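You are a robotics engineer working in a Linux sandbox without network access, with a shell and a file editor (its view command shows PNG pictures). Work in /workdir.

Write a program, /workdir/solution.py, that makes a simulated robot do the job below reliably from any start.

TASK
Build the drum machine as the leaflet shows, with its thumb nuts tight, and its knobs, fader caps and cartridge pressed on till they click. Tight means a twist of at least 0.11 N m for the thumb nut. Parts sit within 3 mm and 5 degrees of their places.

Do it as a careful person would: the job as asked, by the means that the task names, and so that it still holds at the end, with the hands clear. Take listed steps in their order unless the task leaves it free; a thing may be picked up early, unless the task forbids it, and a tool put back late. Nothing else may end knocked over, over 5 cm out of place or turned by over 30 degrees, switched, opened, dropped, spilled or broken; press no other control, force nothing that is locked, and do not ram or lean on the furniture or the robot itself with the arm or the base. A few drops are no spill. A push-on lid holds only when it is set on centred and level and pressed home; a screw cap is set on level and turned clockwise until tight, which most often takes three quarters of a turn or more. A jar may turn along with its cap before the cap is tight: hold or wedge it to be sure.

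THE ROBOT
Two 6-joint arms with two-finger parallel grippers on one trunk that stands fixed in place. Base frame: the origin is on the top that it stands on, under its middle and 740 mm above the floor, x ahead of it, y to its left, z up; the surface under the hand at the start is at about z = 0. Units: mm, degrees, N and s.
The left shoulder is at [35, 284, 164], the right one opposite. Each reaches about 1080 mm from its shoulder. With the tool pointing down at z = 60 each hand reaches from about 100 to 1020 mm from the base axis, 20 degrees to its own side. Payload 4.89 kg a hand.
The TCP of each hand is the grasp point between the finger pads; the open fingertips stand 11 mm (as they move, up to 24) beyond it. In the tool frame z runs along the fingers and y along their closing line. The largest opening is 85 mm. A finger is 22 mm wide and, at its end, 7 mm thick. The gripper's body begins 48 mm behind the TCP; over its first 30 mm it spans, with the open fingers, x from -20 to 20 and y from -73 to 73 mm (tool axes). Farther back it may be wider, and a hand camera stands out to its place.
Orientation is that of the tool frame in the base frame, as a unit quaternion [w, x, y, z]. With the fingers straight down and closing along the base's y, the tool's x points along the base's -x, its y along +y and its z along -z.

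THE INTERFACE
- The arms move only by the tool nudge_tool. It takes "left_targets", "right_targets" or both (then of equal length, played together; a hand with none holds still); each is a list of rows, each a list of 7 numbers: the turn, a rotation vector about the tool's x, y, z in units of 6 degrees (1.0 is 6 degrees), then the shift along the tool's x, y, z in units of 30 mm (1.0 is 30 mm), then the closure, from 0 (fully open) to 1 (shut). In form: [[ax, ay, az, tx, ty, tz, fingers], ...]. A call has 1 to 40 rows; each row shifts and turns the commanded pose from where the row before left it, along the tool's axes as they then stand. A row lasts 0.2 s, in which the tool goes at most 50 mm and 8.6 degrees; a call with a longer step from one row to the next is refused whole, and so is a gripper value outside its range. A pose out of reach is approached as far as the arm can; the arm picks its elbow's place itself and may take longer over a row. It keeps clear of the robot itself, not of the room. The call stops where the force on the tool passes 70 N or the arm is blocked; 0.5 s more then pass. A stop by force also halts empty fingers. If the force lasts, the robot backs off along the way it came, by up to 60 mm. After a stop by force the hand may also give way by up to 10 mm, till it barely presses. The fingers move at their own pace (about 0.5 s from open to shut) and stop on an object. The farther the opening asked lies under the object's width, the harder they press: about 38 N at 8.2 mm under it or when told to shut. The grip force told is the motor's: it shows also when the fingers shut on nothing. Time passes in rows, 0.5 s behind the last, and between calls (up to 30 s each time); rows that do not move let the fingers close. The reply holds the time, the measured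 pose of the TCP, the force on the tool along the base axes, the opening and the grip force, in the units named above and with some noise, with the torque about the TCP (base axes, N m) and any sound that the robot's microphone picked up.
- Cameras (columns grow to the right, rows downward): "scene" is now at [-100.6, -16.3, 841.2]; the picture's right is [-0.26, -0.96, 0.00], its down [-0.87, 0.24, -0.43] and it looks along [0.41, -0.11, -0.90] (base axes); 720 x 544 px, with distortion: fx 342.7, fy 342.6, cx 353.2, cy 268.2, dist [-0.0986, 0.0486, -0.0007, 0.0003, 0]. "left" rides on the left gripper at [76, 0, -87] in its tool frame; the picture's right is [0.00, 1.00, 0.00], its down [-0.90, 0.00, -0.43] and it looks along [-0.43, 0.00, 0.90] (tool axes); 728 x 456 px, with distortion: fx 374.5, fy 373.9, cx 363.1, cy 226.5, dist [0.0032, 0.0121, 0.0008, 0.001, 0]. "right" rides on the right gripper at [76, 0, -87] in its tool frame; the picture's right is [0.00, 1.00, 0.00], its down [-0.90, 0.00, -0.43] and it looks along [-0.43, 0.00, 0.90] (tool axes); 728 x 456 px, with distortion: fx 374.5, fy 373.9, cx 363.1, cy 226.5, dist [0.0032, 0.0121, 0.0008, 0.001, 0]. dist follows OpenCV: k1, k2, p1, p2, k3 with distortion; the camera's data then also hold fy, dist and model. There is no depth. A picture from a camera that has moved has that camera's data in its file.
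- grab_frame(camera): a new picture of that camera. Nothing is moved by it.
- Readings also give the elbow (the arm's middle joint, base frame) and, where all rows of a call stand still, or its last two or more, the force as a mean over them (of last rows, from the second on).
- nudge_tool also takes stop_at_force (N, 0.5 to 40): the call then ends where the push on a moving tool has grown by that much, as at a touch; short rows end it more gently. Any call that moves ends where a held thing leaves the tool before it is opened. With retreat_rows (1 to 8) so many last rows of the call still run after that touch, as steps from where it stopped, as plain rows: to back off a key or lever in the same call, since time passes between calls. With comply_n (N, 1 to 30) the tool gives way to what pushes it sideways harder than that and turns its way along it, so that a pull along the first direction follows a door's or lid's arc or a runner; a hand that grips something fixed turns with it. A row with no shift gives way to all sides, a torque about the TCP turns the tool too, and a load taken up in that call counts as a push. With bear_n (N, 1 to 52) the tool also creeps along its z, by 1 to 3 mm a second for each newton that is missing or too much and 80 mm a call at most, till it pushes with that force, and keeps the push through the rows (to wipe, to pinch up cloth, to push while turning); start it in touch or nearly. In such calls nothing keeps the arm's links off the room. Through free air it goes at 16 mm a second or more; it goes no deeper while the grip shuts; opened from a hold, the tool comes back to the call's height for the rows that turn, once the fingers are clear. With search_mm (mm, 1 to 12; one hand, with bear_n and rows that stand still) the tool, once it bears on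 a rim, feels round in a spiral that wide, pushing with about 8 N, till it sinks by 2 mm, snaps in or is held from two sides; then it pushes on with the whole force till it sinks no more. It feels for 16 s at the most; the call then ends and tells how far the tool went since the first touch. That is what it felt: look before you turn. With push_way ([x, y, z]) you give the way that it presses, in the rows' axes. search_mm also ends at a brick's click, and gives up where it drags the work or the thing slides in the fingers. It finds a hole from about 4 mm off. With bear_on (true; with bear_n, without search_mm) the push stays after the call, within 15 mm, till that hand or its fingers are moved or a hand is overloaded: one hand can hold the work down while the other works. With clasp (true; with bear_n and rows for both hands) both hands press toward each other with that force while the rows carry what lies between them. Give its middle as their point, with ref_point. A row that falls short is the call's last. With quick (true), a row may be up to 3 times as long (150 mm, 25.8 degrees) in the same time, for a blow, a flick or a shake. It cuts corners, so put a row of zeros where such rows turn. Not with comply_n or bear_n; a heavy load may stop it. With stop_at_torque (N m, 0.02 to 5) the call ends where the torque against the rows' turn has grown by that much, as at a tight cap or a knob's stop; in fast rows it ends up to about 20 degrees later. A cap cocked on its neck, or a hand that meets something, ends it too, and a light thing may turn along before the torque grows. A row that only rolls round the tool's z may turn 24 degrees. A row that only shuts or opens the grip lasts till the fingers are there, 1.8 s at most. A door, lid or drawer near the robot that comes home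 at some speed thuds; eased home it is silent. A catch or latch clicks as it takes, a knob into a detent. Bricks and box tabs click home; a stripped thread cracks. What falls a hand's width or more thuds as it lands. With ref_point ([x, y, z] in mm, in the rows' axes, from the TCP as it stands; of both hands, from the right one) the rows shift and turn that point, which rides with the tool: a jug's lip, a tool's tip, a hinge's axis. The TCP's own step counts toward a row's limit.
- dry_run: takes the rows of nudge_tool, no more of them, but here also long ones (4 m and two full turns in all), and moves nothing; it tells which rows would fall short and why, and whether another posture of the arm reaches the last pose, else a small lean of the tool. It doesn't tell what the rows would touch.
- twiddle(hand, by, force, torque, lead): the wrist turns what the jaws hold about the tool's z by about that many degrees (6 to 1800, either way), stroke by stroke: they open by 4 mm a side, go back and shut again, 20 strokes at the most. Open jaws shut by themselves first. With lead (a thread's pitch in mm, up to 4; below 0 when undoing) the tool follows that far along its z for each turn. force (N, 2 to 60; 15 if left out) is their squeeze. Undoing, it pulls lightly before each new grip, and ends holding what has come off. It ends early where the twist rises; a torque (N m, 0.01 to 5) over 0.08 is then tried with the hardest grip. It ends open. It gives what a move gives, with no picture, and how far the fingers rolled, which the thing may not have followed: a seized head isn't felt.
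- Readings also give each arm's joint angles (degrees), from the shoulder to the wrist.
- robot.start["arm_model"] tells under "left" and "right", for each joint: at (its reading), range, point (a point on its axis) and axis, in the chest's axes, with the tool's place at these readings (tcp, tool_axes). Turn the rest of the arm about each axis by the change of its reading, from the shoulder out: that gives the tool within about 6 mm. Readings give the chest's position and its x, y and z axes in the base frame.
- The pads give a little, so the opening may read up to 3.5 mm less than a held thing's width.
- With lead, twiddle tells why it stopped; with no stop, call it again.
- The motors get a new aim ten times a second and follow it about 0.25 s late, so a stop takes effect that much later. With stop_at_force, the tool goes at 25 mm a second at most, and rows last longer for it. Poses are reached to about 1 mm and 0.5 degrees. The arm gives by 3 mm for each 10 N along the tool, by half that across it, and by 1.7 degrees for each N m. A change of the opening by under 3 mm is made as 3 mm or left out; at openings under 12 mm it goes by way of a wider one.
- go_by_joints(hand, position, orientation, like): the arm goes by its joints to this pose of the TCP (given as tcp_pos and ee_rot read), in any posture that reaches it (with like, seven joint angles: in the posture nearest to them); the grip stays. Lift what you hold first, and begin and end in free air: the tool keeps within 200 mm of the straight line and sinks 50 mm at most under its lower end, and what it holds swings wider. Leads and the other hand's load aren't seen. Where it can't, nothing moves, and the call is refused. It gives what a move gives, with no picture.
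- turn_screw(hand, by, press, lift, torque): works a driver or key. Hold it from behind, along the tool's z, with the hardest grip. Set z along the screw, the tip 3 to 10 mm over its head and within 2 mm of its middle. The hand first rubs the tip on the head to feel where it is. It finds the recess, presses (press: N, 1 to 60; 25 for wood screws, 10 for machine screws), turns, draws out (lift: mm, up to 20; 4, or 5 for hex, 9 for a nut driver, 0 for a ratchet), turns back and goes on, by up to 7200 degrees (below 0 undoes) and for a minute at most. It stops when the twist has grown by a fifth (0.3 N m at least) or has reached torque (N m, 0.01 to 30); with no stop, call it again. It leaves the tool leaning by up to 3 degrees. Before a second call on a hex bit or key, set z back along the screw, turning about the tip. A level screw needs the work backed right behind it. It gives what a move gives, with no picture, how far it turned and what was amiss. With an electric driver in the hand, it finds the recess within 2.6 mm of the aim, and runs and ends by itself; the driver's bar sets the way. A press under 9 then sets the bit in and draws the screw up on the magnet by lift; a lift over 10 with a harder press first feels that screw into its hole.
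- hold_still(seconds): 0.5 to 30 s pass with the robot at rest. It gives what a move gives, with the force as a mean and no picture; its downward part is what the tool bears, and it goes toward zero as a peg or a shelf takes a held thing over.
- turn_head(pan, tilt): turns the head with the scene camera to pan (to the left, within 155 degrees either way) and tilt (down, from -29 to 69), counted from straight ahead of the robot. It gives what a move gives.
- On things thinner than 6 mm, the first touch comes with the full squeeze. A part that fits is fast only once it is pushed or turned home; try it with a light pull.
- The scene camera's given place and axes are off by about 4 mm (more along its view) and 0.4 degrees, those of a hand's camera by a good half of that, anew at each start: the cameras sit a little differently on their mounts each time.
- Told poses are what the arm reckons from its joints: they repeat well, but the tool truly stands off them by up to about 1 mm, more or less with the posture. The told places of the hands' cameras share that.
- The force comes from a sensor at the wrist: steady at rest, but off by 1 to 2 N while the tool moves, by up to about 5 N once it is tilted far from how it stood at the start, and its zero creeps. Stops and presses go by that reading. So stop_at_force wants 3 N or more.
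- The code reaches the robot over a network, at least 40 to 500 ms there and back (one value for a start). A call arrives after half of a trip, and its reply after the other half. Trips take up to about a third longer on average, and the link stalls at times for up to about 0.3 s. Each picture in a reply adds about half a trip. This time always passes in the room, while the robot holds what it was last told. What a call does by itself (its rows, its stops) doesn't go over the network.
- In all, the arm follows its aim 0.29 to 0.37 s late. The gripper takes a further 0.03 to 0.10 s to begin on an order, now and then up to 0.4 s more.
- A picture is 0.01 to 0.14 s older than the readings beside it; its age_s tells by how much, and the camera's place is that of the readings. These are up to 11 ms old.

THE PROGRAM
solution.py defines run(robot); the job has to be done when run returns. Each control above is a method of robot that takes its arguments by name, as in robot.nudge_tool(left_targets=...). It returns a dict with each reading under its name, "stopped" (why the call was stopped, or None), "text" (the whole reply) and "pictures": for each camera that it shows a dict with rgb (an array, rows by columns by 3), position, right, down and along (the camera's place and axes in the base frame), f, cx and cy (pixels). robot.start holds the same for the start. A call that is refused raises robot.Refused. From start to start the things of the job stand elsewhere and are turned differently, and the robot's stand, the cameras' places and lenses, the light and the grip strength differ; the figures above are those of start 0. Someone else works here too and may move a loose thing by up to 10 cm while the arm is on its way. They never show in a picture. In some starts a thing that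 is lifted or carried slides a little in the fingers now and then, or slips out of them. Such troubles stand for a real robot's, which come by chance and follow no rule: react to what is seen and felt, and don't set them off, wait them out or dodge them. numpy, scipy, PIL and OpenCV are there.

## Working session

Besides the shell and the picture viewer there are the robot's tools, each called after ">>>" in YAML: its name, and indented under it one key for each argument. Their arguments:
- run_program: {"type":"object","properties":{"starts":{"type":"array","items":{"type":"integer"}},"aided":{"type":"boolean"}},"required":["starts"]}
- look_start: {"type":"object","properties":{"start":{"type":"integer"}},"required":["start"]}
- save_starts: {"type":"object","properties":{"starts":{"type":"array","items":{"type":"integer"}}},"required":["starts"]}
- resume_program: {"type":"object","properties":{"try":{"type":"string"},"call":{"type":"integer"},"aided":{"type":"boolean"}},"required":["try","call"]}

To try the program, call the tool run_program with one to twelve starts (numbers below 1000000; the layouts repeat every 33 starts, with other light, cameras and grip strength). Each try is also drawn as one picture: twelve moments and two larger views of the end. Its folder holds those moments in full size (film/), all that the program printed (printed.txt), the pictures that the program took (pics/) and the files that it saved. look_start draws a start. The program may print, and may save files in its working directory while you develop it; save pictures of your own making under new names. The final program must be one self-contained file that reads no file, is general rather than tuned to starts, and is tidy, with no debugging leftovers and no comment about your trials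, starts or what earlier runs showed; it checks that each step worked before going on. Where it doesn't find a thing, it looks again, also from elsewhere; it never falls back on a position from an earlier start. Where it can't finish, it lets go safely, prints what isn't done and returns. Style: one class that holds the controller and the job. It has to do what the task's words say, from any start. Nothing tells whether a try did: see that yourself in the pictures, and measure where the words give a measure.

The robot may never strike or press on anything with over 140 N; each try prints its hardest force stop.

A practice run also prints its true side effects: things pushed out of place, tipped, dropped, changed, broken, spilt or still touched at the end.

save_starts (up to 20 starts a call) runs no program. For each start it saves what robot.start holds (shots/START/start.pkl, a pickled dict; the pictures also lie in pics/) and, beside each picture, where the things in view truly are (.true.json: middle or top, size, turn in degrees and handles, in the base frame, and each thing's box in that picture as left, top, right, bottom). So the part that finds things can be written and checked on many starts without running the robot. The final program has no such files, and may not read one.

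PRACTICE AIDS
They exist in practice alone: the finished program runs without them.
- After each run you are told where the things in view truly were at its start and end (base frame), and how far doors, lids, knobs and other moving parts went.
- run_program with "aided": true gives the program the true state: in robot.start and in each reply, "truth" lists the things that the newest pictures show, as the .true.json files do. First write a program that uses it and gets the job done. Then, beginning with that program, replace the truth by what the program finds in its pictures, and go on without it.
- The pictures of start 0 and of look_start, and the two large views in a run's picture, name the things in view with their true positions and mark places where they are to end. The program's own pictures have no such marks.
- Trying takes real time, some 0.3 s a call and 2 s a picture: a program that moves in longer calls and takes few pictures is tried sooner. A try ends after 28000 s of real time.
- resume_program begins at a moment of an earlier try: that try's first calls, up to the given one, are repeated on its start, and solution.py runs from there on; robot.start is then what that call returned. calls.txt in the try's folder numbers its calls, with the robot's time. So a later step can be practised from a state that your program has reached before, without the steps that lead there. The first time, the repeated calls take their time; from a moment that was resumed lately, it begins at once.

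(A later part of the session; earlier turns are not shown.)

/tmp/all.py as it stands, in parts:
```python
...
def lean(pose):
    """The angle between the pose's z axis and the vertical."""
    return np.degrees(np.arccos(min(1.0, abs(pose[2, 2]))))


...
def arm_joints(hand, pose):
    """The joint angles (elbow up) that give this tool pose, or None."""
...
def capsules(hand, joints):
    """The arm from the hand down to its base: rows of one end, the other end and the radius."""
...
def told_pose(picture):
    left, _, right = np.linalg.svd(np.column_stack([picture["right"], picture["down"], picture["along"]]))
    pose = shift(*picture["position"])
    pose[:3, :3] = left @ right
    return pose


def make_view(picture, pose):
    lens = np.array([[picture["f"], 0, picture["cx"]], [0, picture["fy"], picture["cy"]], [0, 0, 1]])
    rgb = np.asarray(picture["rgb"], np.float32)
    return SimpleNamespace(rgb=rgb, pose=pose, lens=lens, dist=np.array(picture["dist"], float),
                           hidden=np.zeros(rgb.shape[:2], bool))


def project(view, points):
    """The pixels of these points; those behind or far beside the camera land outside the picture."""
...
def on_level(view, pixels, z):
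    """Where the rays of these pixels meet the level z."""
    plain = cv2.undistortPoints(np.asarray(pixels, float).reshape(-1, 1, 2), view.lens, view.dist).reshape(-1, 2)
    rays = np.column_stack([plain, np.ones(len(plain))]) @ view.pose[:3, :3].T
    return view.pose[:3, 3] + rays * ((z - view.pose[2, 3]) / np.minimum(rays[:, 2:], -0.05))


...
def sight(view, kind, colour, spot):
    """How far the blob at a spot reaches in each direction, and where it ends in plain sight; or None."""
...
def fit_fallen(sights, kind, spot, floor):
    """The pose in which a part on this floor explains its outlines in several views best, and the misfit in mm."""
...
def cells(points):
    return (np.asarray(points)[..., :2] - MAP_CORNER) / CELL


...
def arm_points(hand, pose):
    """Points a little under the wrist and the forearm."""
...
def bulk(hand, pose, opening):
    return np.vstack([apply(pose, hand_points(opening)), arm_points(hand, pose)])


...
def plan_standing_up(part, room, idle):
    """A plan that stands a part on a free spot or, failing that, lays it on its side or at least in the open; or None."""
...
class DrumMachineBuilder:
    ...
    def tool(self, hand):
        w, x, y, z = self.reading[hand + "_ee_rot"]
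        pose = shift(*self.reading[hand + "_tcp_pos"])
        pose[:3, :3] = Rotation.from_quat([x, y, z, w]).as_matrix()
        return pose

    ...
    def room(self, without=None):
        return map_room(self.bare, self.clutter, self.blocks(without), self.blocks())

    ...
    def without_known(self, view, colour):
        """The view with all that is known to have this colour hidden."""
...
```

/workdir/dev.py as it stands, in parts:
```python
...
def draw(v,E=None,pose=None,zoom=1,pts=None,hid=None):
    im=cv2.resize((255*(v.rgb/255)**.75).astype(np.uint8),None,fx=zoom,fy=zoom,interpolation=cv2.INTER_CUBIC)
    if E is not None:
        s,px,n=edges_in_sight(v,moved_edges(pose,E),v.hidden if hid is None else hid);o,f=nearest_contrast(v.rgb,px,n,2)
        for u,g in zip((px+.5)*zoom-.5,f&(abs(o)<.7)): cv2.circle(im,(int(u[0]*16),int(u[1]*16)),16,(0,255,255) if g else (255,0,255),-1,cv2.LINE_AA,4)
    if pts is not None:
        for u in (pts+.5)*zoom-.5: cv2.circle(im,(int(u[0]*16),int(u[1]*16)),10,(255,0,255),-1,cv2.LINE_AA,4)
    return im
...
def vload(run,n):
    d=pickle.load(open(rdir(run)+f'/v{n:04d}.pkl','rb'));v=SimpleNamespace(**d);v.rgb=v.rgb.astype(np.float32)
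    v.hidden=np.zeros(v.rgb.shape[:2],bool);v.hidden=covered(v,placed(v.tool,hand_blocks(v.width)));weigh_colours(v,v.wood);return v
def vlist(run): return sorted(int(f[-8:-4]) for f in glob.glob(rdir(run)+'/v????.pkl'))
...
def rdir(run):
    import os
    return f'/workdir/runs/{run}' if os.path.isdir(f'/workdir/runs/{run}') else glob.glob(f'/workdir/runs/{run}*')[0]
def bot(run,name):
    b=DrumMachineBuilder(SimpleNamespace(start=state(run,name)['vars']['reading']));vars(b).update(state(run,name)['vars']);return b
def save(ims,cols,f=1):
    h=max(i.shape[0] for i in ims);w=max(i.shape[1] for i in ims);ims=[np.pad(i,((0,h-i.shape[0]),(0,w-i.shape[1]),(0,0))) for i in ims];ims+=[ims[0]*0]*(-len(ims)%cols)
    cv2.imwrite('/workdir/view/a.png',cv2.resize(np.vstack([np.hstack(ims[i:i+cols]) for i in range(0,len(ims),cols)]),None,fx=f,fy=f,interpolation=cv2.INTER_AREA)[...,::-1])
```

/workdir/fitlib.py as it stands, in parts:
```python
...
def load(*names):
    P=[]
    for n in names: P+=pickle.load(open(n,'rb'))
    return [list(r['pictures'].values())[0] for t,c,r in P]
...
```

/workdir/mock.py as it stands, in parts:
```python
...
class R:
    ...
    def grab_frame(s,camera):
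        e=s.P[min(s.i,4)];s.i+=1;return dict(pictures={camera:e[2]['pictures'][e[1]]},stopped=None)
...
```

View /workdir/view/a.png

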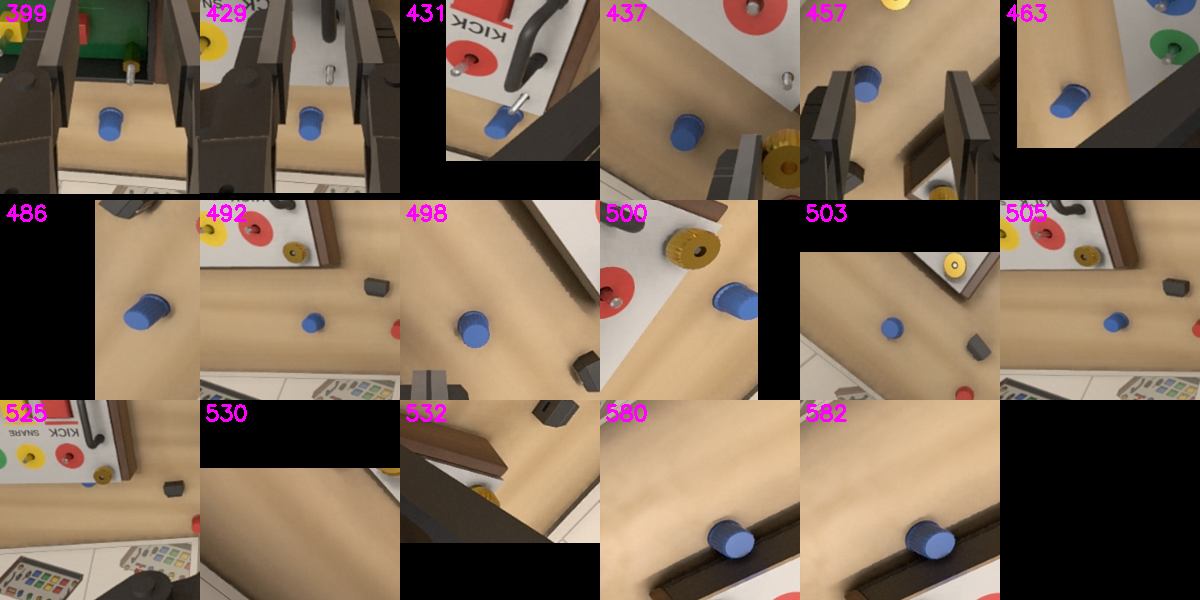

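```bash
cd /workdir && awk '/\.505 /,/\.526 /' runs/035_start3/log.txt | cut -c1-220; cat > s1.py <<'E'
from dev import *
for n in vlist('035_start3'):
    if 500<n<535 or n in (580,582):
        v=vload('035_start3',n);print(n,v.hand,v.tool[:3,3],[(t['name'],t['centre']) for t in v.truth if 'knob' in t['name']])
E
python3 s1.py; sed -n '513,526p' runs/035_start3/calls.txt | cut -c1-250
```

```text
   .505 look l
   .506 nudge l  [159.5, 226.3, 607.1] F [-0.7, -0.7, -0.8] w 0.0  
   .507 nudge r  [570.4, 308.5, 139.5] F [0.4, 1.1, 1.1] w 0.0  
   .508 look r
   .509 nudge r  [687.6, 164.9, 139.7] F [-0.2, 1.2, 1.1] w 0.0  
   .510 look r
   .511 nudge r  [461.4, 152.8, 139.7] F [0.0, 1.7, 1.4] w 0.0  
   .512 look r
  !inspect #505-512 yellow nut [571.1 224.5   9. ] (array([571.2, 223.7,   9.3]), 'tilt 93 low -0.4') [([571.0, 223.0, 10.0], 90)]
   .513 nudge r  [563.8, 213.3, 139.4] F [-1.0, 0.6, 2.2] w 30.7  
   .514 nudge r  [562.3, 213.3, 114.8] F [-0.7, 0.9, 2.4] w 30.7  
   .515 nudge r {'stop_at_force': 7.0} [562.8, 214.3, 27.9] F [-1.1, 1.1, 2.2] w 30.7  {'ht forearm leant on something, up to 7 N': ''}
   .516 nudge r  [562.8, 214.3, 27.8] F [-1.0, 0.7, 2.3] w 19.5  
   .517 nudge r  [563.1, 214.3, 139.4] F [-0.8, 0.7, 1.6] w 19.5  
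  !pick_up #517 right True w 19.5 19 cost 9 lean 25 -> 59 goal tilt 10
   .518 nudge r  [304.1, 202.1, 140.3] F [0.8, 1.2, -2.0] w 19.2  
   .519 nudge r  [303.8, 201.1, 87.1] F [0.8, 1.2, -1.7] w 19.2  {'ht forearm leant on something, up to 5 N': ''}
   .520 nudge r {'stop_at_force': 8.34} [303.5, 201.0, 21.3] F [0.3, 1.7, 0.4] w 19.2  {'ht forearm leant on something, up to 5 N': ''}
   .521 nudge r  [303.6, 200.9, 21.3] F [0.4, 1.6, -1.0] w 25.6  
   .522 nudge r  [303.8, 200.8, 140.1] F [0.7, 1.3, -2.1] w 25.6  
   .523 nudge r  [159.8, -225.7, 608.6] F [-0.4, 1.5, 0.9] w 25.6  
   .524 nudge l  [249.9, 201.8, 329.6] F [-0.1, -1.5, -0.5] w 0.0  
   .525 look l
   .526 nudge l  [50.0, 202.9, 607.1] F [-0.5, -1.1, -0.5] w 0.0  
503 left [439.9 119.4 330. ] [('red knob', [474.0, 111.0, 9.0]), ('yellow knob', [180.0, -76.0, 9.0])]
505 left [380.5 299.6 330.3] [('red knob', [474.0, 111.0, 9.0]), ('yellow knob', [180.0, -76.0, 9.0])]
508 right [570.4 308.5 139.5] [('red knob', [474.0, 111.0, 9.0]), ('yellow knob', [180.0, -76.0, 9.0])]
510 right [687.6 164.9 139.7] [('red knob', [474.0, 111.0, 9.0]), ('yellow knob', [180.0, -76.0, 9.0])]
512 right [461.4 152.8 139.7] [('red knob', [474.0, 111.0, 9.0]), ('yellow knob', [180.0, -76.0, 9.0])]
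525 left [249.9 201.8 329.6] [('red knob', [477.0, 128.0, 9.0]), ('yellow knob', [180.0, -76.0, 9.0])]
528 right [280.2 330.9 140.4] [('red knob', [477.0, 128.0, 9.0]), ('yellow knob', [180.0, -76.0, 9.0])]
530 right [405.3 142.1 140.5] [('red knob', [477.0, 128.0, 9.0]), ('yellow knob', [180.0, -76.0, 9.0])]
532 right [179.4 128.9 140.7] [('red knob', [477.0, 128.0, 9.0]), ('yellow knob', [180.0, -76.0, 9.0])]
580 right [474.8 111.9 140.8] [('red knob', [477.0, 128.0, 9.0]), ('yellow knob', [180.0, -76.0, 9.0])]
582 right [476.8 127.6 139.8] [('red knob', [477.0, 128.0, 9.0]), ('yellow knob', [180.0, -76.0, 9.0])]
513 1385.1 s nudge_tool
514 1386.2 s nudge_tool
515 1390.8 s nudge_tool
516 1392.1 s nudge_tool
517 1394.3 s nudge_tool
518 1398.0 s nudge_tool
519 1399.4 s nudge_tool
520 1403.2 s nudge_tool
521 1404.6 s nudge_tool
522 1406.8 s nudge_tool
523 1411.3 s nudge_tool
524 1413.9 s nudge_tool
525 1414.0 s grab_frame
526 1417.6 s nudge_tool
```

```bash
cd /workdir && grep -c 'leant' runs/0[23]*/log.txt | grep -v ':0'; grep -h 'leant' runs/0[23]*/log.txt | cut -c1-200 | head -30; echo; cat runs/03*/log.txt | grep -o "{'[^']*': " | grep -v "stop_at\|bear_n\|'by'" | sed 's/[0-9.]\+/N/g' | sort | uniq -c | sort -rn | head -20
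```

```text
runs/024_start0/log.txt:1
runs/035_start3/log.txt:3
  !#221 nudge l  [373.0, -253.6, 104.5] F [-0.3, -0.2, -0.4] w 0.0 stopped in row 40 (left hand): the held thing left the tool; the commanded pose is now the measured one {'upper arm leant on somethin
   .515 nudge r {'stop_at_force': 7.0} [562.8, 214.3, 27.9] F [-1.1, 1.1, 2.2] w 30.7  {'ht forearm leant on something, up to 7 N': ''}
   .519 nudge r  [303.8, 201.1, 87.1] F [0.8, 1.2, -1.7] w 19.2  {'ht forearm leant on something, up to 5 N': ''}
   .520 nudge r {'stop_at_force': 8.34} [303.5, 201.0, 21.3] F [0.3, 1.7, 0.4] w 19.2  {'ht forearm leant on something, up to 5 N': ''}

    203 {'fingers rolled': 
     86 {'the left tool went since the first touch': 
     81 {'he right tool went since the first touch': 
     28 {'heard': 
     24 {'pad': 
     10 {' reach, approached as far as the arm can': 
      3 {'ht forearm leant on something, up to N N': 
```

```bash
cd /workdir && cat > s1.py <<'E'
from dev import *
d=pickle.load(open(rdir('035_start3')+'/v0512.pkl','rb'))
b=bot('035_start3','12');b.case=d['case'];b.loose=d['loose']
v=[vload('035_start3',n) for n in (508,510,512)]
S=[sight(b.without_known(x,'yellow'),'nut','yellow',np.array([571.1,224.5,9])) for x in v]
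pose,mis=fit_fallen(S,'nut',np.array([571.1,224.5,9]),0)
part=SimpleNamespace(kind='nut',colour='yellow',pose=pose,scale=0,blind=[])
plan=plan_standing_up(part,b.room(),['left'])
for T in (pose@plan.grip,plan.goal@plan.grip):
    j=arm_joints(plan.hand,T);print(plan.hand,T[:3,3],lean(T),j);print(capsules(plan.hand,j)[4:9].round())
    print(arm_points(plan.hand,T)[:,2].min())
r=b.room();h=r.tight
im=cv2.applyColorMap(np.clip(h*1.0+60*(h>0),0,255).astype(np.uint8),cv2.COLORMAP_JET)[...,::-1].copy()
for T in (pose@plan.grip,plan.goal@plan.grip):
    for p in cells(bulk(plan.hand,T,30)): cv2.circle(im,(int(p[0]),int(p[1])),1,(255,255,255),-1)
save([im[400:]],1,1.6)
E
python3 s1.py
```

```text
right [562.78 213.43  28.36] 24.999999999999975 [ 40.73  45.78  84.7  155.13  85.74  -9.18]
[[ 492.  111.   79.  477.  124.   79.   14.]
 [ 498.  134.  248.  432.   77.  208.   66.]
 [ 536.  -49.  206.  429.   75.  206.   50.]
 [ 291. -221.  460.  517.  -27.  206.   50.]
 [ 291. -221.  460.  209. -127.  460.   82.]]
126.63349240079637
right [304.2  200.91  23.  ] 58.264776694712005 [44.64 55.62 61.15 66.29 55.75 24.9 ]
[[ 340.  193.  152.  339.  213.  152.   14.]
 [ 510.  212.  150.  466.  170.  224.   66.]
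 [ 580.   51.  227.  464.  168.  227.   50.]
 [ 310. -174.  404.  559.   72.  227.   50.]
 [ 310. -174.  404.  222.  -85.  404.   82.]]
69.29269062432837
```

View /workdir/view/a.png

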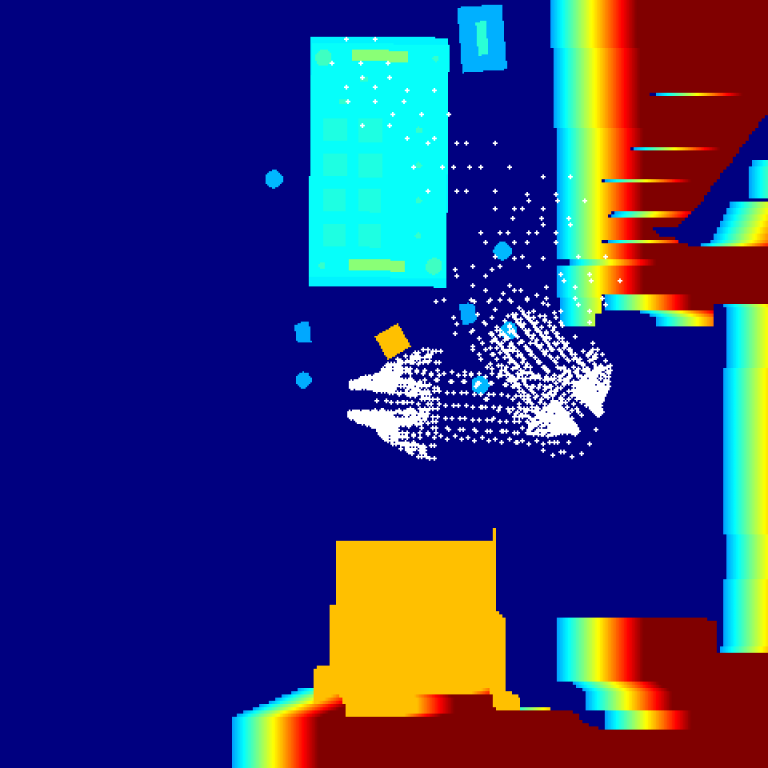

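```bash
cd /workdir && cat > s1.py <<'E'
from dev import *
def ortho(v,x0=250,x1=800,y0=-450,y1=300):
    X,Y=np.meshgrid(np.arange(x1,x0,-1.0),np.arange(y1,y0,-1.0),indexing='ij');P=np.dstack([X,Y,0*X]);px=project(v,P).astype(np.float32)
    im=cv2.remap(draw(v),px[...,0],px[...,1],cv2.INTER_LINEAR)
    for x in range(300,800,100): cv2.line(im,(0,x1-x),(749,x1-x),(255,0,255),1);cv2.putText(im,str(x),(0,x1-x),0,.5,(255,0,255),1)
    return im
L=vlist('035_start3')
save([ortho(vload('035_start3',n)) for n in (505,525,7,845)],2,.8)
E
python3 s1.py
```

```text
(no output)
```

View /workdir/view/a.png

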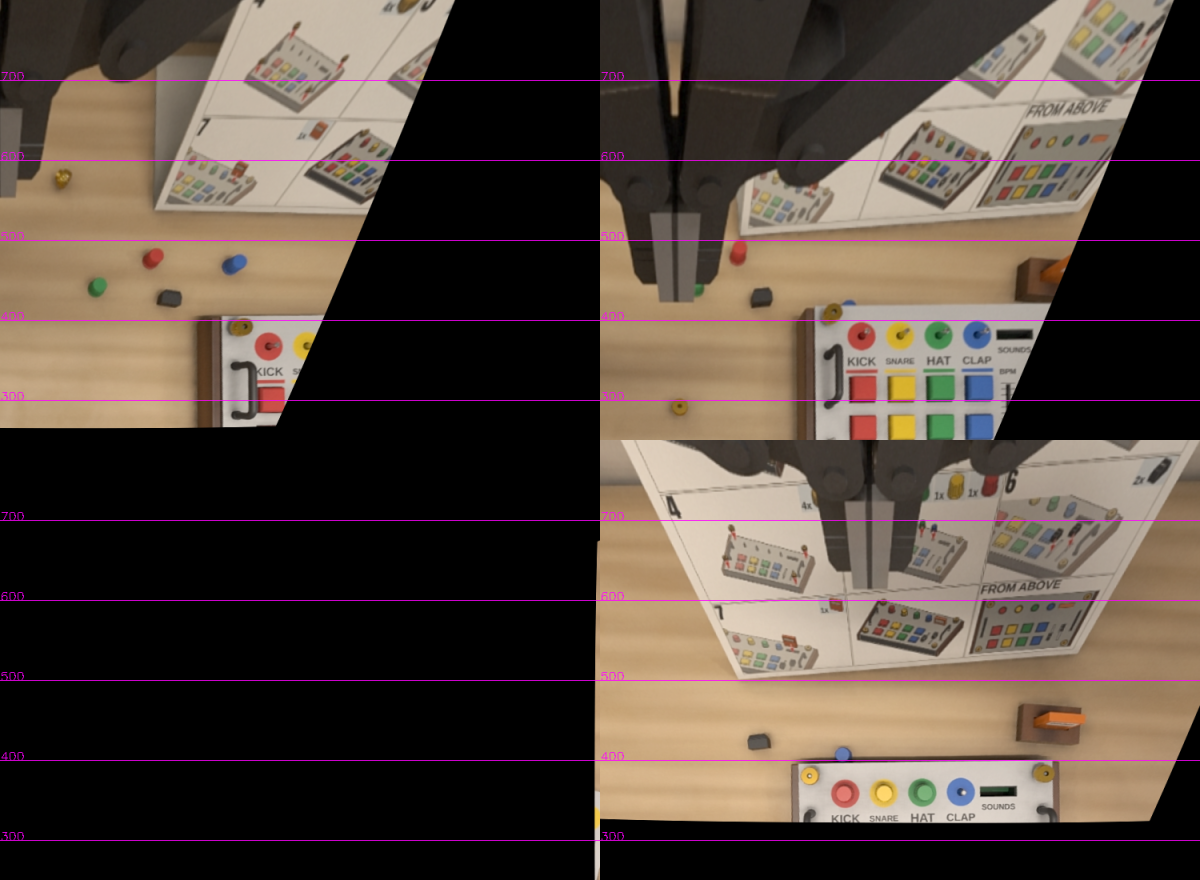

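```bash
cd /workdir && cat > s1.py <<'E'
from dev import *
st=pickle.load(open('shots/3/start.pkl','rb'))
ims=[st['pictures'][c]['rgb'] for c in ('scene','left','right')]
save([np.asarray(i) for i in ims]+[draw(vload('035_start3',505))],2,1)
E
python3 s1.py
```

```text
(no output)
```

View /workdir/view/a.png

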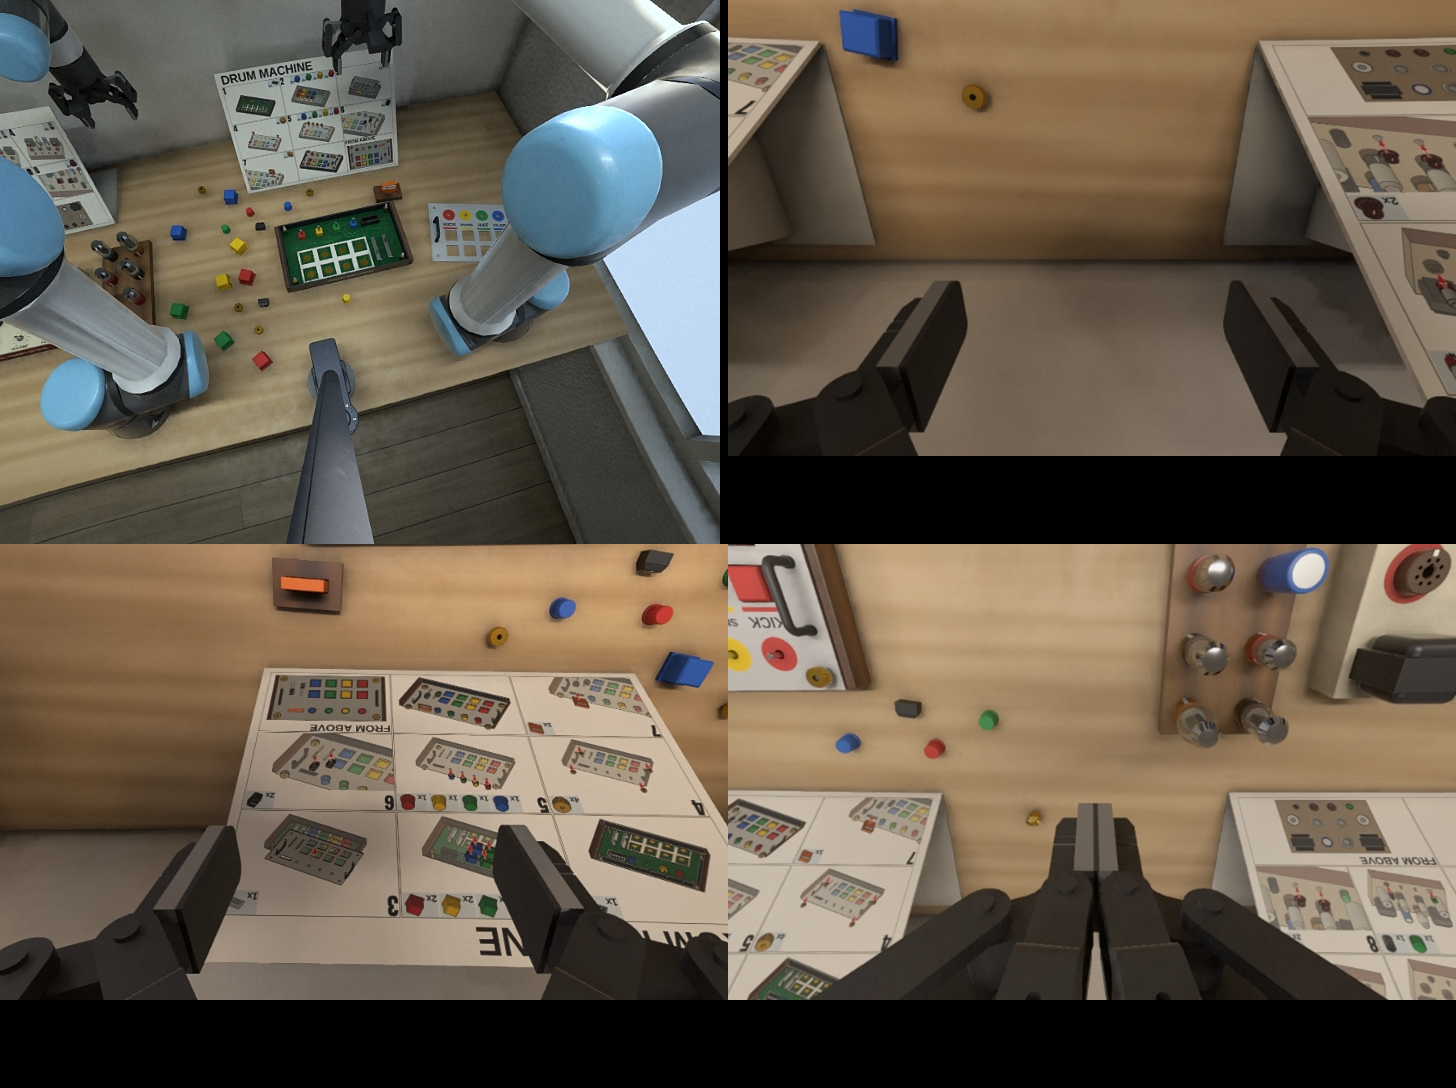

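```bash
cd /workdir && cat > s1.py <<'E'
from dev import *
st=pickle.load(open('shots/3/start.pkl','rb'))
p=st['pictures']['scene'];v=make_view(p,told_pose(p))
for b,t in (((248,192),(214,73)),((398,165),(394,51))):
    B=on_level(v,[b],2)[0];print('bottom',B)
    for z in (180,200,220,240,260,280): print(z,on_level(v,[t],z)[0])
p=st['pictures']['right'];v=make_view(p,told_pose(p))
for z in (180,200,220,240,260): print(z,on_level(v,[(400,965-544)],z)[0])
print(on_level(v,[(265,668-544),(636,673-544)],2))
E
python3 s1.py
```

```text
bottom [542.17 115.66   2.  ]
180 [802.91 128.64 180.  ]
200 [775.46 124.3  200.  ]
220 [748.01 119.95 220.  ]
240 [720.56 115.6  240.  ]
260 [693.12 111.25 260.  ]
280 [665.67 106.91 280.  ]
bottom [ 528.6  -303.53    2.  ]
180 [ 765.64 -346.78  180.  ]
200 [ 739.32 -336.71  200.  ]
220 [ 713.   -326.64  220.  ]
240 [ 686.69 -316.57  240.  ]
260 [ 660.37 -306.5   260.  ]
280 [ 634.05 -296.43  280.  ]
180 [ 788.12 -159.39  180.  ]
200 [ 761.76 -162.28  200.  ]
220 [ 735.4  -165.18  220.  ]
240 [ 709.04 -168.08  240.  ]
260 [ 682.68 -170.98  260.  ]
[[ 527.13 -308.34    2.  ]
 [ 532.87  112.95    2.  ]]
```

```bash
cd /workdir
cp solution.py /tmp/keep_solution.py; cat > solution.py <<'E'
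import cv2, numpy as np
def run(robot):
    r=robot.start
    for k in r:
        if k not in ('pictures','truth','arm_model'): print(k, str(r[k])[:700])
    robot.turn_head(pan=0,tilt=45)
    robot.grab_frame(camera='scene')
E
ls runs/035_start3 | grep -v pkl | head -50 | tr '\n' ' '
```

```text
calls.txt film film.png log.txt pics printed.txt solution.py state_00.b64 state_01.b64 state_02.b64 state_03.b64 state_04.b64 state_05.b64 state_06.b64 state_07.b64 state_08.b64 state_09.b64 state_10.b64 state_11.b64 state_12.b64 state_13.b64 state_14.b64 state_15.b64 state_16.b64 state_17.b64 state_18.b64 state_19.b64 state_20.b64 state_d03.b64 state_d04.b64 state_d05.b64 state_d06.b64 state_d14.b64 state_d15.b64 state_d16.b64 state_d19.b64 state_d20.b64 state_last.b64 
```

>>> resume_program:
  try: "035_start3"
  call: 515
  aided: true

```text
start 3: the program ran to its end; ended at 1392 s after 2 calls; force stops 0; side effects: dm leaflet is still touched; picture: runs/036_start3/film.png
truly, at the start (base frame, mm): drum machine case middle [313.0, -100.0, 25.0], turned -90.0 degrees; red pad middle [83.0, 139.0, 15.0], turned -63.0 degrees; red pad middle [290.0, 144.0, 15.0], turned -115.0 degrees; yellow pad middle [291.0, 201.0, 15.0], turned -86.0 degrees; yellow pad middle [377.0, 152.0, 15.0], turned -50.0 degrees; green pad middle [148.0, 217.0, 15.0], turned 28.0 degrees; green pad middle [244.0, 312.0, 15.0], turned 70.0 degrees; blue pad middle [456.0, 300.0, 15.0], turned -104.0 degrees; blue pad middle [531.0, 155.0, 15.0], turned 169.0 degrees; top panel middle [267.0, -469.0, 18.0], turned -105.0 degrees; thumb nut middle [493.0, -53.0, 8.0], turned 119.0 degrees; thumb nut middle [577.0, 231.0, 8.0], turned 163.0 degrees; thumb nut middle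 [219.0, 174.0, 8.0], turned -37.0 degrees; thumb nut middle [154.0, 136.0, 8.0], turned 99.0 degrees; red knob middle [474.0, 111.0, 9.0], turned 49.0 degrees; yellow knob middle [180.0, -76.0, 9.0], turned 121.0 degrees
truly, at the end (base frame, mm): drum machine case middle [311.0, -99.0, 25.0], turned -90.0 degrees; red pad middle [300.0, -8.0, 29.0], turned -90.0 degrees; red pad middle [256.0, -8.0, 29.0], turned -90.0 degrees; yellow pad middle [300.0, -51.0, 29.0], turned -90.0 degrees; yellow pad middle [256.0, -51.0, 29.0], turned -89.0 degrees; green pad middle [301.0, -96.0, 29.0], turned 1.0 degrees; green pad middle [257.0, -95.0, 29.0], turned -90.0 degrees; blue pad middle [301.0, -139.0, 29.0], turned -89.0 degrees; blue pad middle [256.0, -139.0, 29.0], turned -180.0 degrees; top panel middle [312.0, -100.0, 52.0], turned -89.0 degrees; thumb nut middle [571.0, 223.0, 10.0], turned 142.0 degrees; thumb nut middle [218.0, 175.0, 8.0], turned -37.0 degrees; thumb nut middle [381.0, 31.0, 44.0], turned 75.0 degrees; red knob middle [475.0, 115.0, 9.0], turned 57.0 degrees; yellow knob middle [180.0, -76.0, 9.0], turned 121.0 degrees; green knob middle [438.0, 180.0, 9.0], turned -167.0 degrees
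stopped None
text clock: 1390.8
left_tcp_pos: [159.9, 226.3, 607.2]
left_ee_rot: [0.002, 0.001, 1.0, 0.001]
left_wrist_force: [-0.4, -0.8, -0.8]
left_moment: [0.12, -0.05, -0.01]
left_width: 0.0
left_gripper_force: 26.3
left_joint angles: [25.0, -25.1, 0.0, 65.2, 40.2, 90.1, 24.9]
left_elbow: [-107.1, 489.8, 549.0]
right_tcp_pos: [562.8, 214.1, 27.9]
right_ee_rot: [0.193, -0.418, 0.883, 0.094]
right_wrist_force: [-1.1, 1.1, 2.2]
right_moment: [-0.24, -0.05, -0.11]
right_width: 30.7
right_gripper_force: 0.2
right_joint angles: [40.7, 45.9, 0.0, 84.4, 154.7, 85.6, -9.0]
right_elbow: [287.0, -215.8, 460.0]
right joints allow a turn about the tool's z of: [180.0, -160.0]
the right forearm leant on something, up t
clock 1390.8
left_tcp_pos [159.9, 226.3, 607.2]
left_ee_rot [0.002, 0.001, 1.0, 0.001]
left_wrist_force [-0.4, -0.8, -0.8]
left_moment [0.12, -0.05, -0.01]
left_width 0.0
left_gripper_force 26.3
left_joint angles [25.0, -25.1, 0.0, 65.2, 40.2, 90.1, 24.9]
left_elbow [-107.1, 489.8, 549.0]
right_tcp_pos [562.8, 214.1, 27.9]
right_ee_rot [0.193, -0.418, 0.883, 0.094]
right_wrist_force [-1.1, 1.1, 2.2]
right_moment [-0.24, -0.05, -0.11]
right_width 30.7
right_gripper_force 0.2
right_joint angles [40.7, 45.9, 0.0, 84.4, 154.7, 85.6, -9.0]
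right_elbow [287.0, -215.8, 460.0]
right joints allow a turn about the tool's z of [180.0, -160.0]
the right forearm leant on something, up to 7 N 
chest position [0.0, -0.0, 164.1]
chest axes [[1.0, 0.0, 0.0], [0.0, 1.0, 0.0], [0.0, 0.0, 1.0]]
head pan, tilt [-14.2, 66.3]
```

View /workdir/runs/036_start3/film.png

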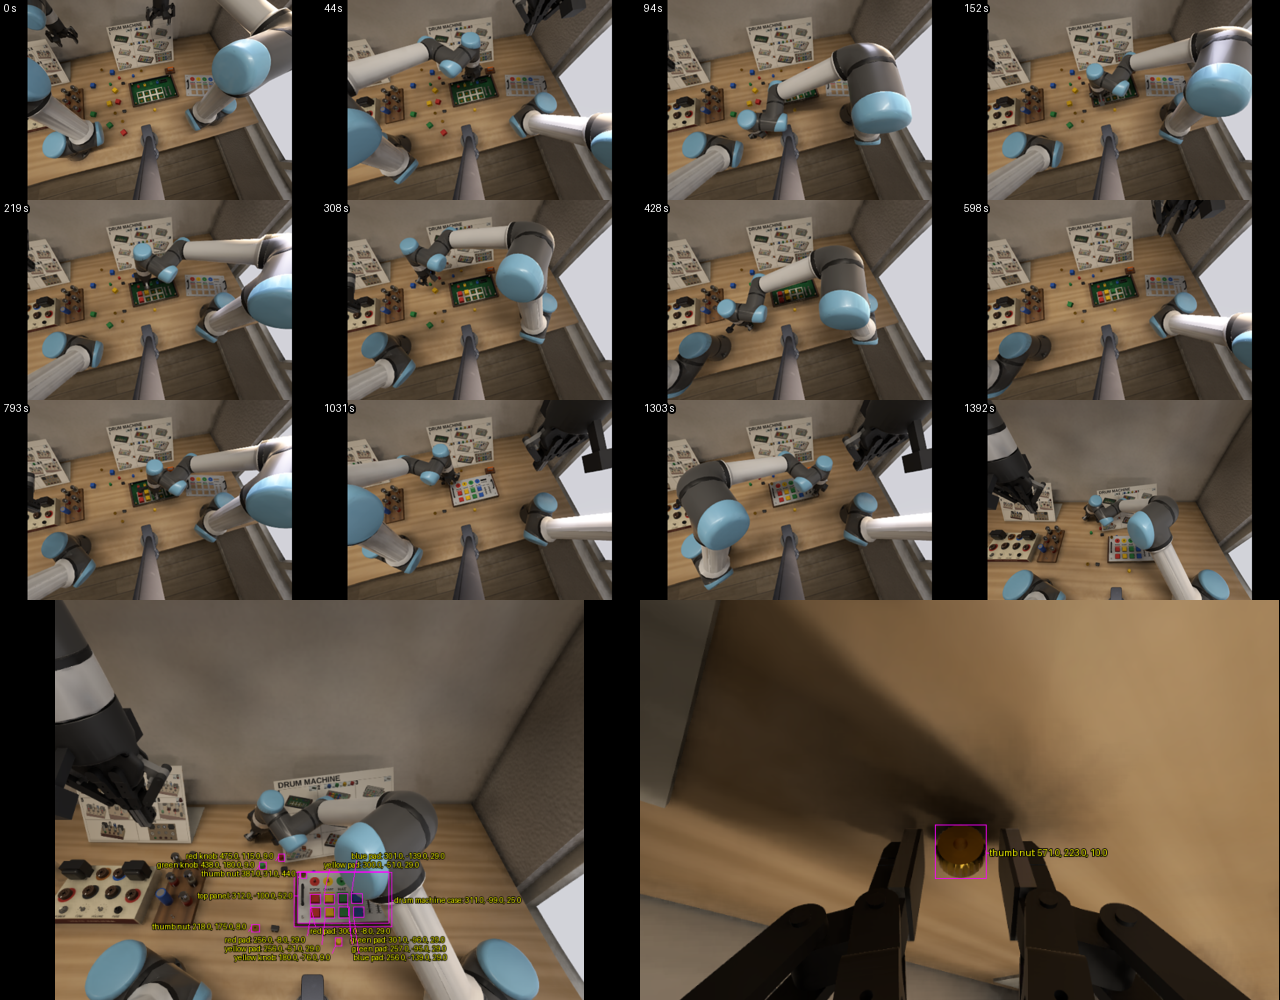

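```bash
cd /workdir && ls runs/036_start3/pics runs/036_start3/film
```

```text
runs/036_start3/film:
00_0s.png
01_44s.png
02_94s.png
03_152s.png
04_219s.png
05_308s.png
06_428s.png
07_598s.png
08_793s.png
09_1031s.png
10_1303s.png
11_1392s.png

runs/036_start3/pics:
575_scene.json
575_scene.png
```

```bash
cd /workdir && cp /tmp/keep_solution.py solution.py; cat > s1.py <<'E'
from dev import *
p=json.load(open('runs/036_start3/pics/575_scene.json'));p['rgb']=cv2.imread('runs/036_start3/pics/575_scene.png')[...,::-1]
v=make_view(p,told_pose(p));im=draw(v,zoom=4)
C=capsules('right',[40.7,45.9,84.4,154.7,85.6,-9])
im2=im.copy()
for c in C[5:8]:
    for t in np.linspace(0,1,4):
        P=c[:3]+t*(c[3:6]-c[:3]);u=project(v,P)*4;d=(P-v.pose[:3,3])@v.pose[:3,2];cv2.circle(im2,(int(u[0]),int(u[1])),int(4*c[6]*v.lens[0,0]/d),(255,0,255),1)
L=np.array([[535,114,2],[528,-308,2],[695,-308,245],[705,114,245]]);cv2.polylines(im2,[(project(v,L)*4).astype(np.int32)],True,(0,255,255),1)
save([i[800:1500,900:1900] for i in (im,im2)],1,.9)
E
python3 s1.py
```

```text
(no output)
```

View /workdir/view/a.png

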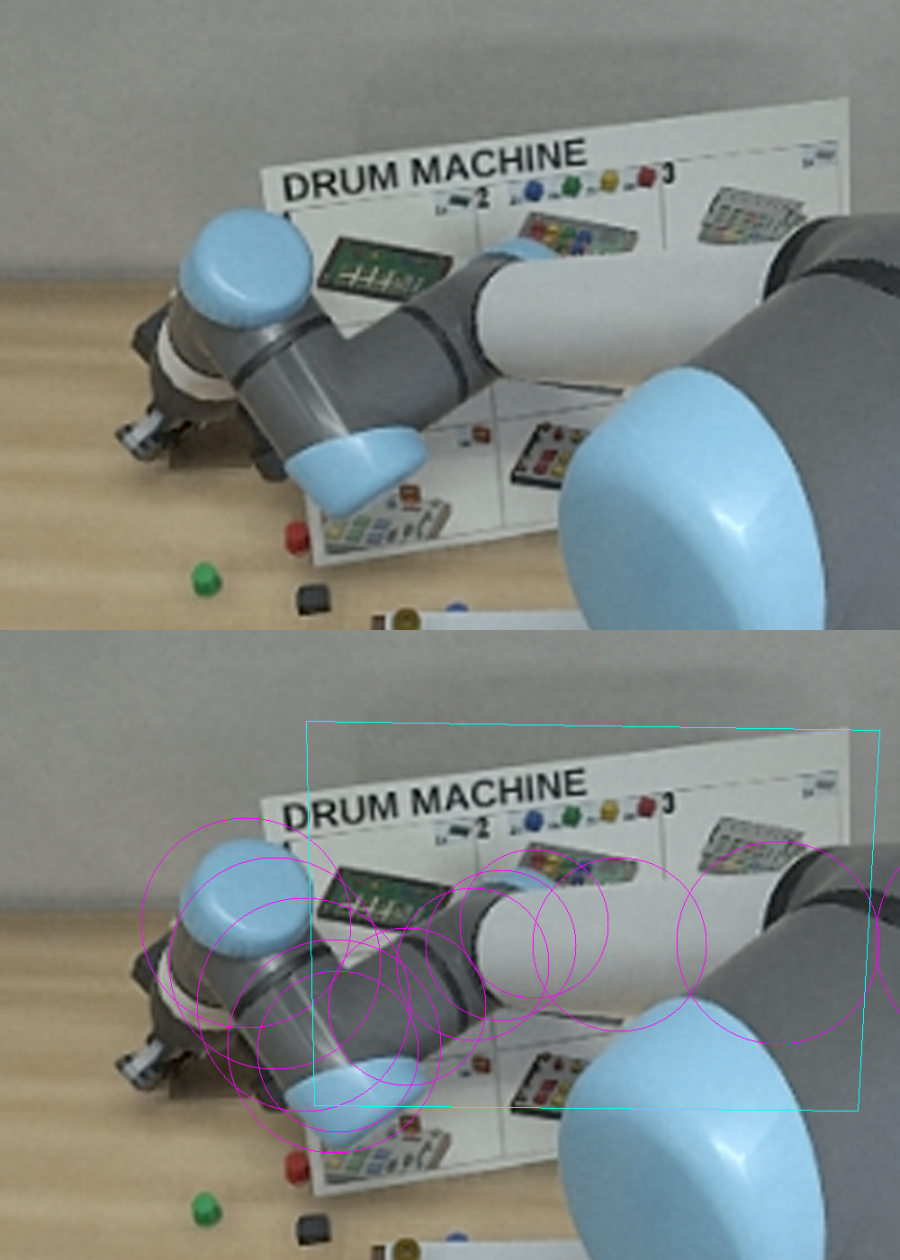

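```bash
cd /workdir && grep -n 'FAILED' runs/035_start3/log.txt | cut -c1-150; cat > s1.py <<'E'
from dev import *
ims=[]
L=np.array([[535,114,2],[528,-308,2],[695,-308,245],[705,114,245],[535,114,2]])
P=np.vstack([np.linspace(a,b,60) for a,b in zip(L,L[1:])])
for n in (505,508,510,512):
    v=vload('035_start3',n);im=draw(v)
    for u in project(v,np.vstack([P,[[464,12,9]]])): cv2.circle(im,(int(u[0]),int(u[1])),2,(0,255,255),-1)
    ims.append(im)
save(ims,2,.9)
E
python3 s1.py
```

```text
95:  !take FAILED #77 40.0 seen True [290.4 200.6   0.    0.    0.    3.7]
99:  !take FAILED #79 40.0 seen False [290.4 200.6   0.    0.    0.    3.7]
700:  !take FAILED #580 32.0 seen True [477.2 127.3   0.    0.    0.   -0.3]
1030:  !take FAILED #847 32.0 seen False [405.5  -3.8   0.    0.    0.    0.1]
1164:  !take FAILED #951 25.9 seen False [266. 188.   0.   0.   0. -60.]
1173:  !fly FAILED #958 right [ 266.4 -177.4  140.    -0.2   -0.1   90.6] [265.2  88.1 140.6  -0.2   0.3 178.4]
```

View /workdir/view/a.png

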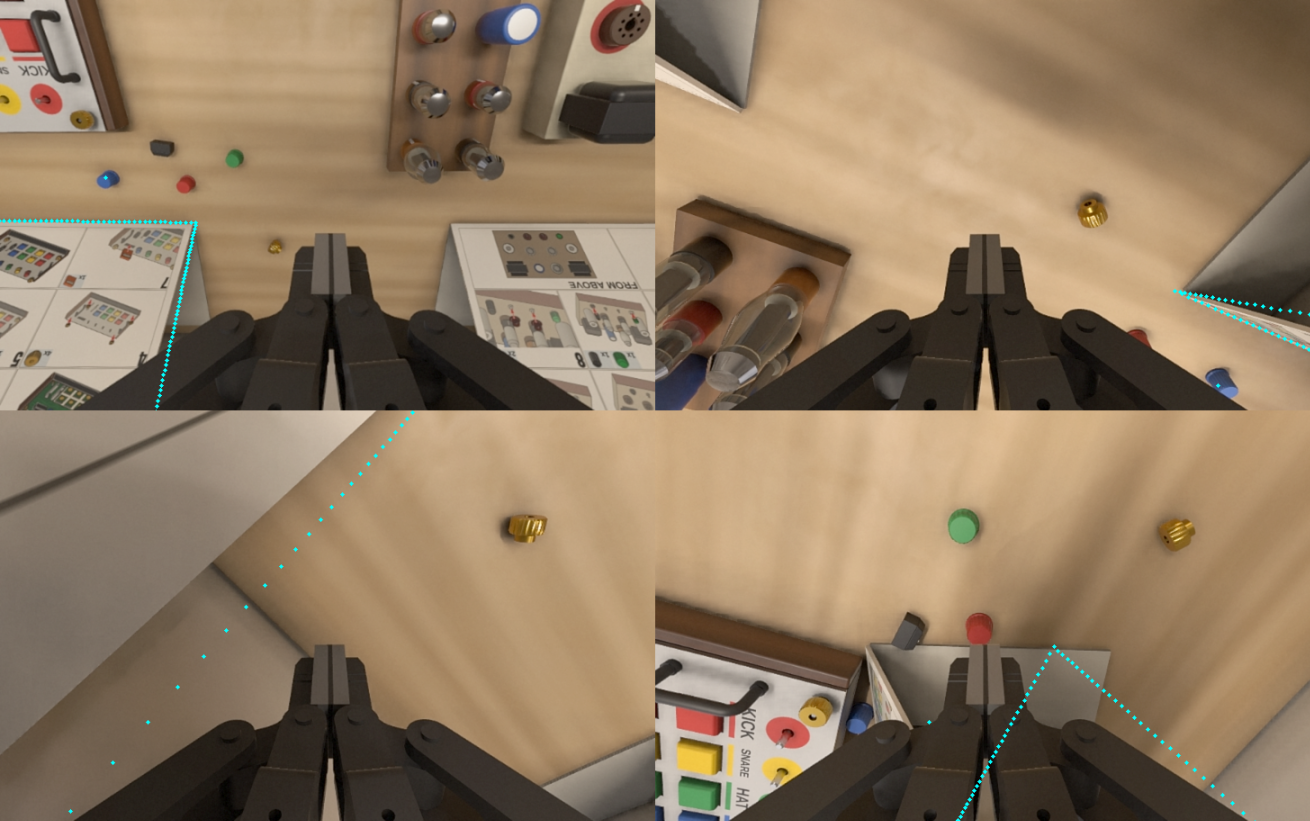

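```bash
cd /workdir
cat > s1.py <<'E'
from dev import *
import os
ims=[]
for r in sorted(glob.glob('runs/03[235]_*'))[:20]:
    r=r[5:]
    name=[n for n in ('20','12','02') if os.path.exists(f'runs/{r}/state_{n}.b64')][0]
    b=bot(r,name);im=np.dstack([b.bare*200]*3).astype(np.uint8);im[b.clutter]=(200,0,0)
    for x in (600,700,800): im[:,int((x+160)/2)-1]=(0,255,255)
    im=im[100:,200:].copy();cv2.putText(im,r[9:],(5,30),0,1,(255,0,255),2);ims.append(im)
save(ims,10,.55)
E
python3 s1.py
```

```text
(no output)
```

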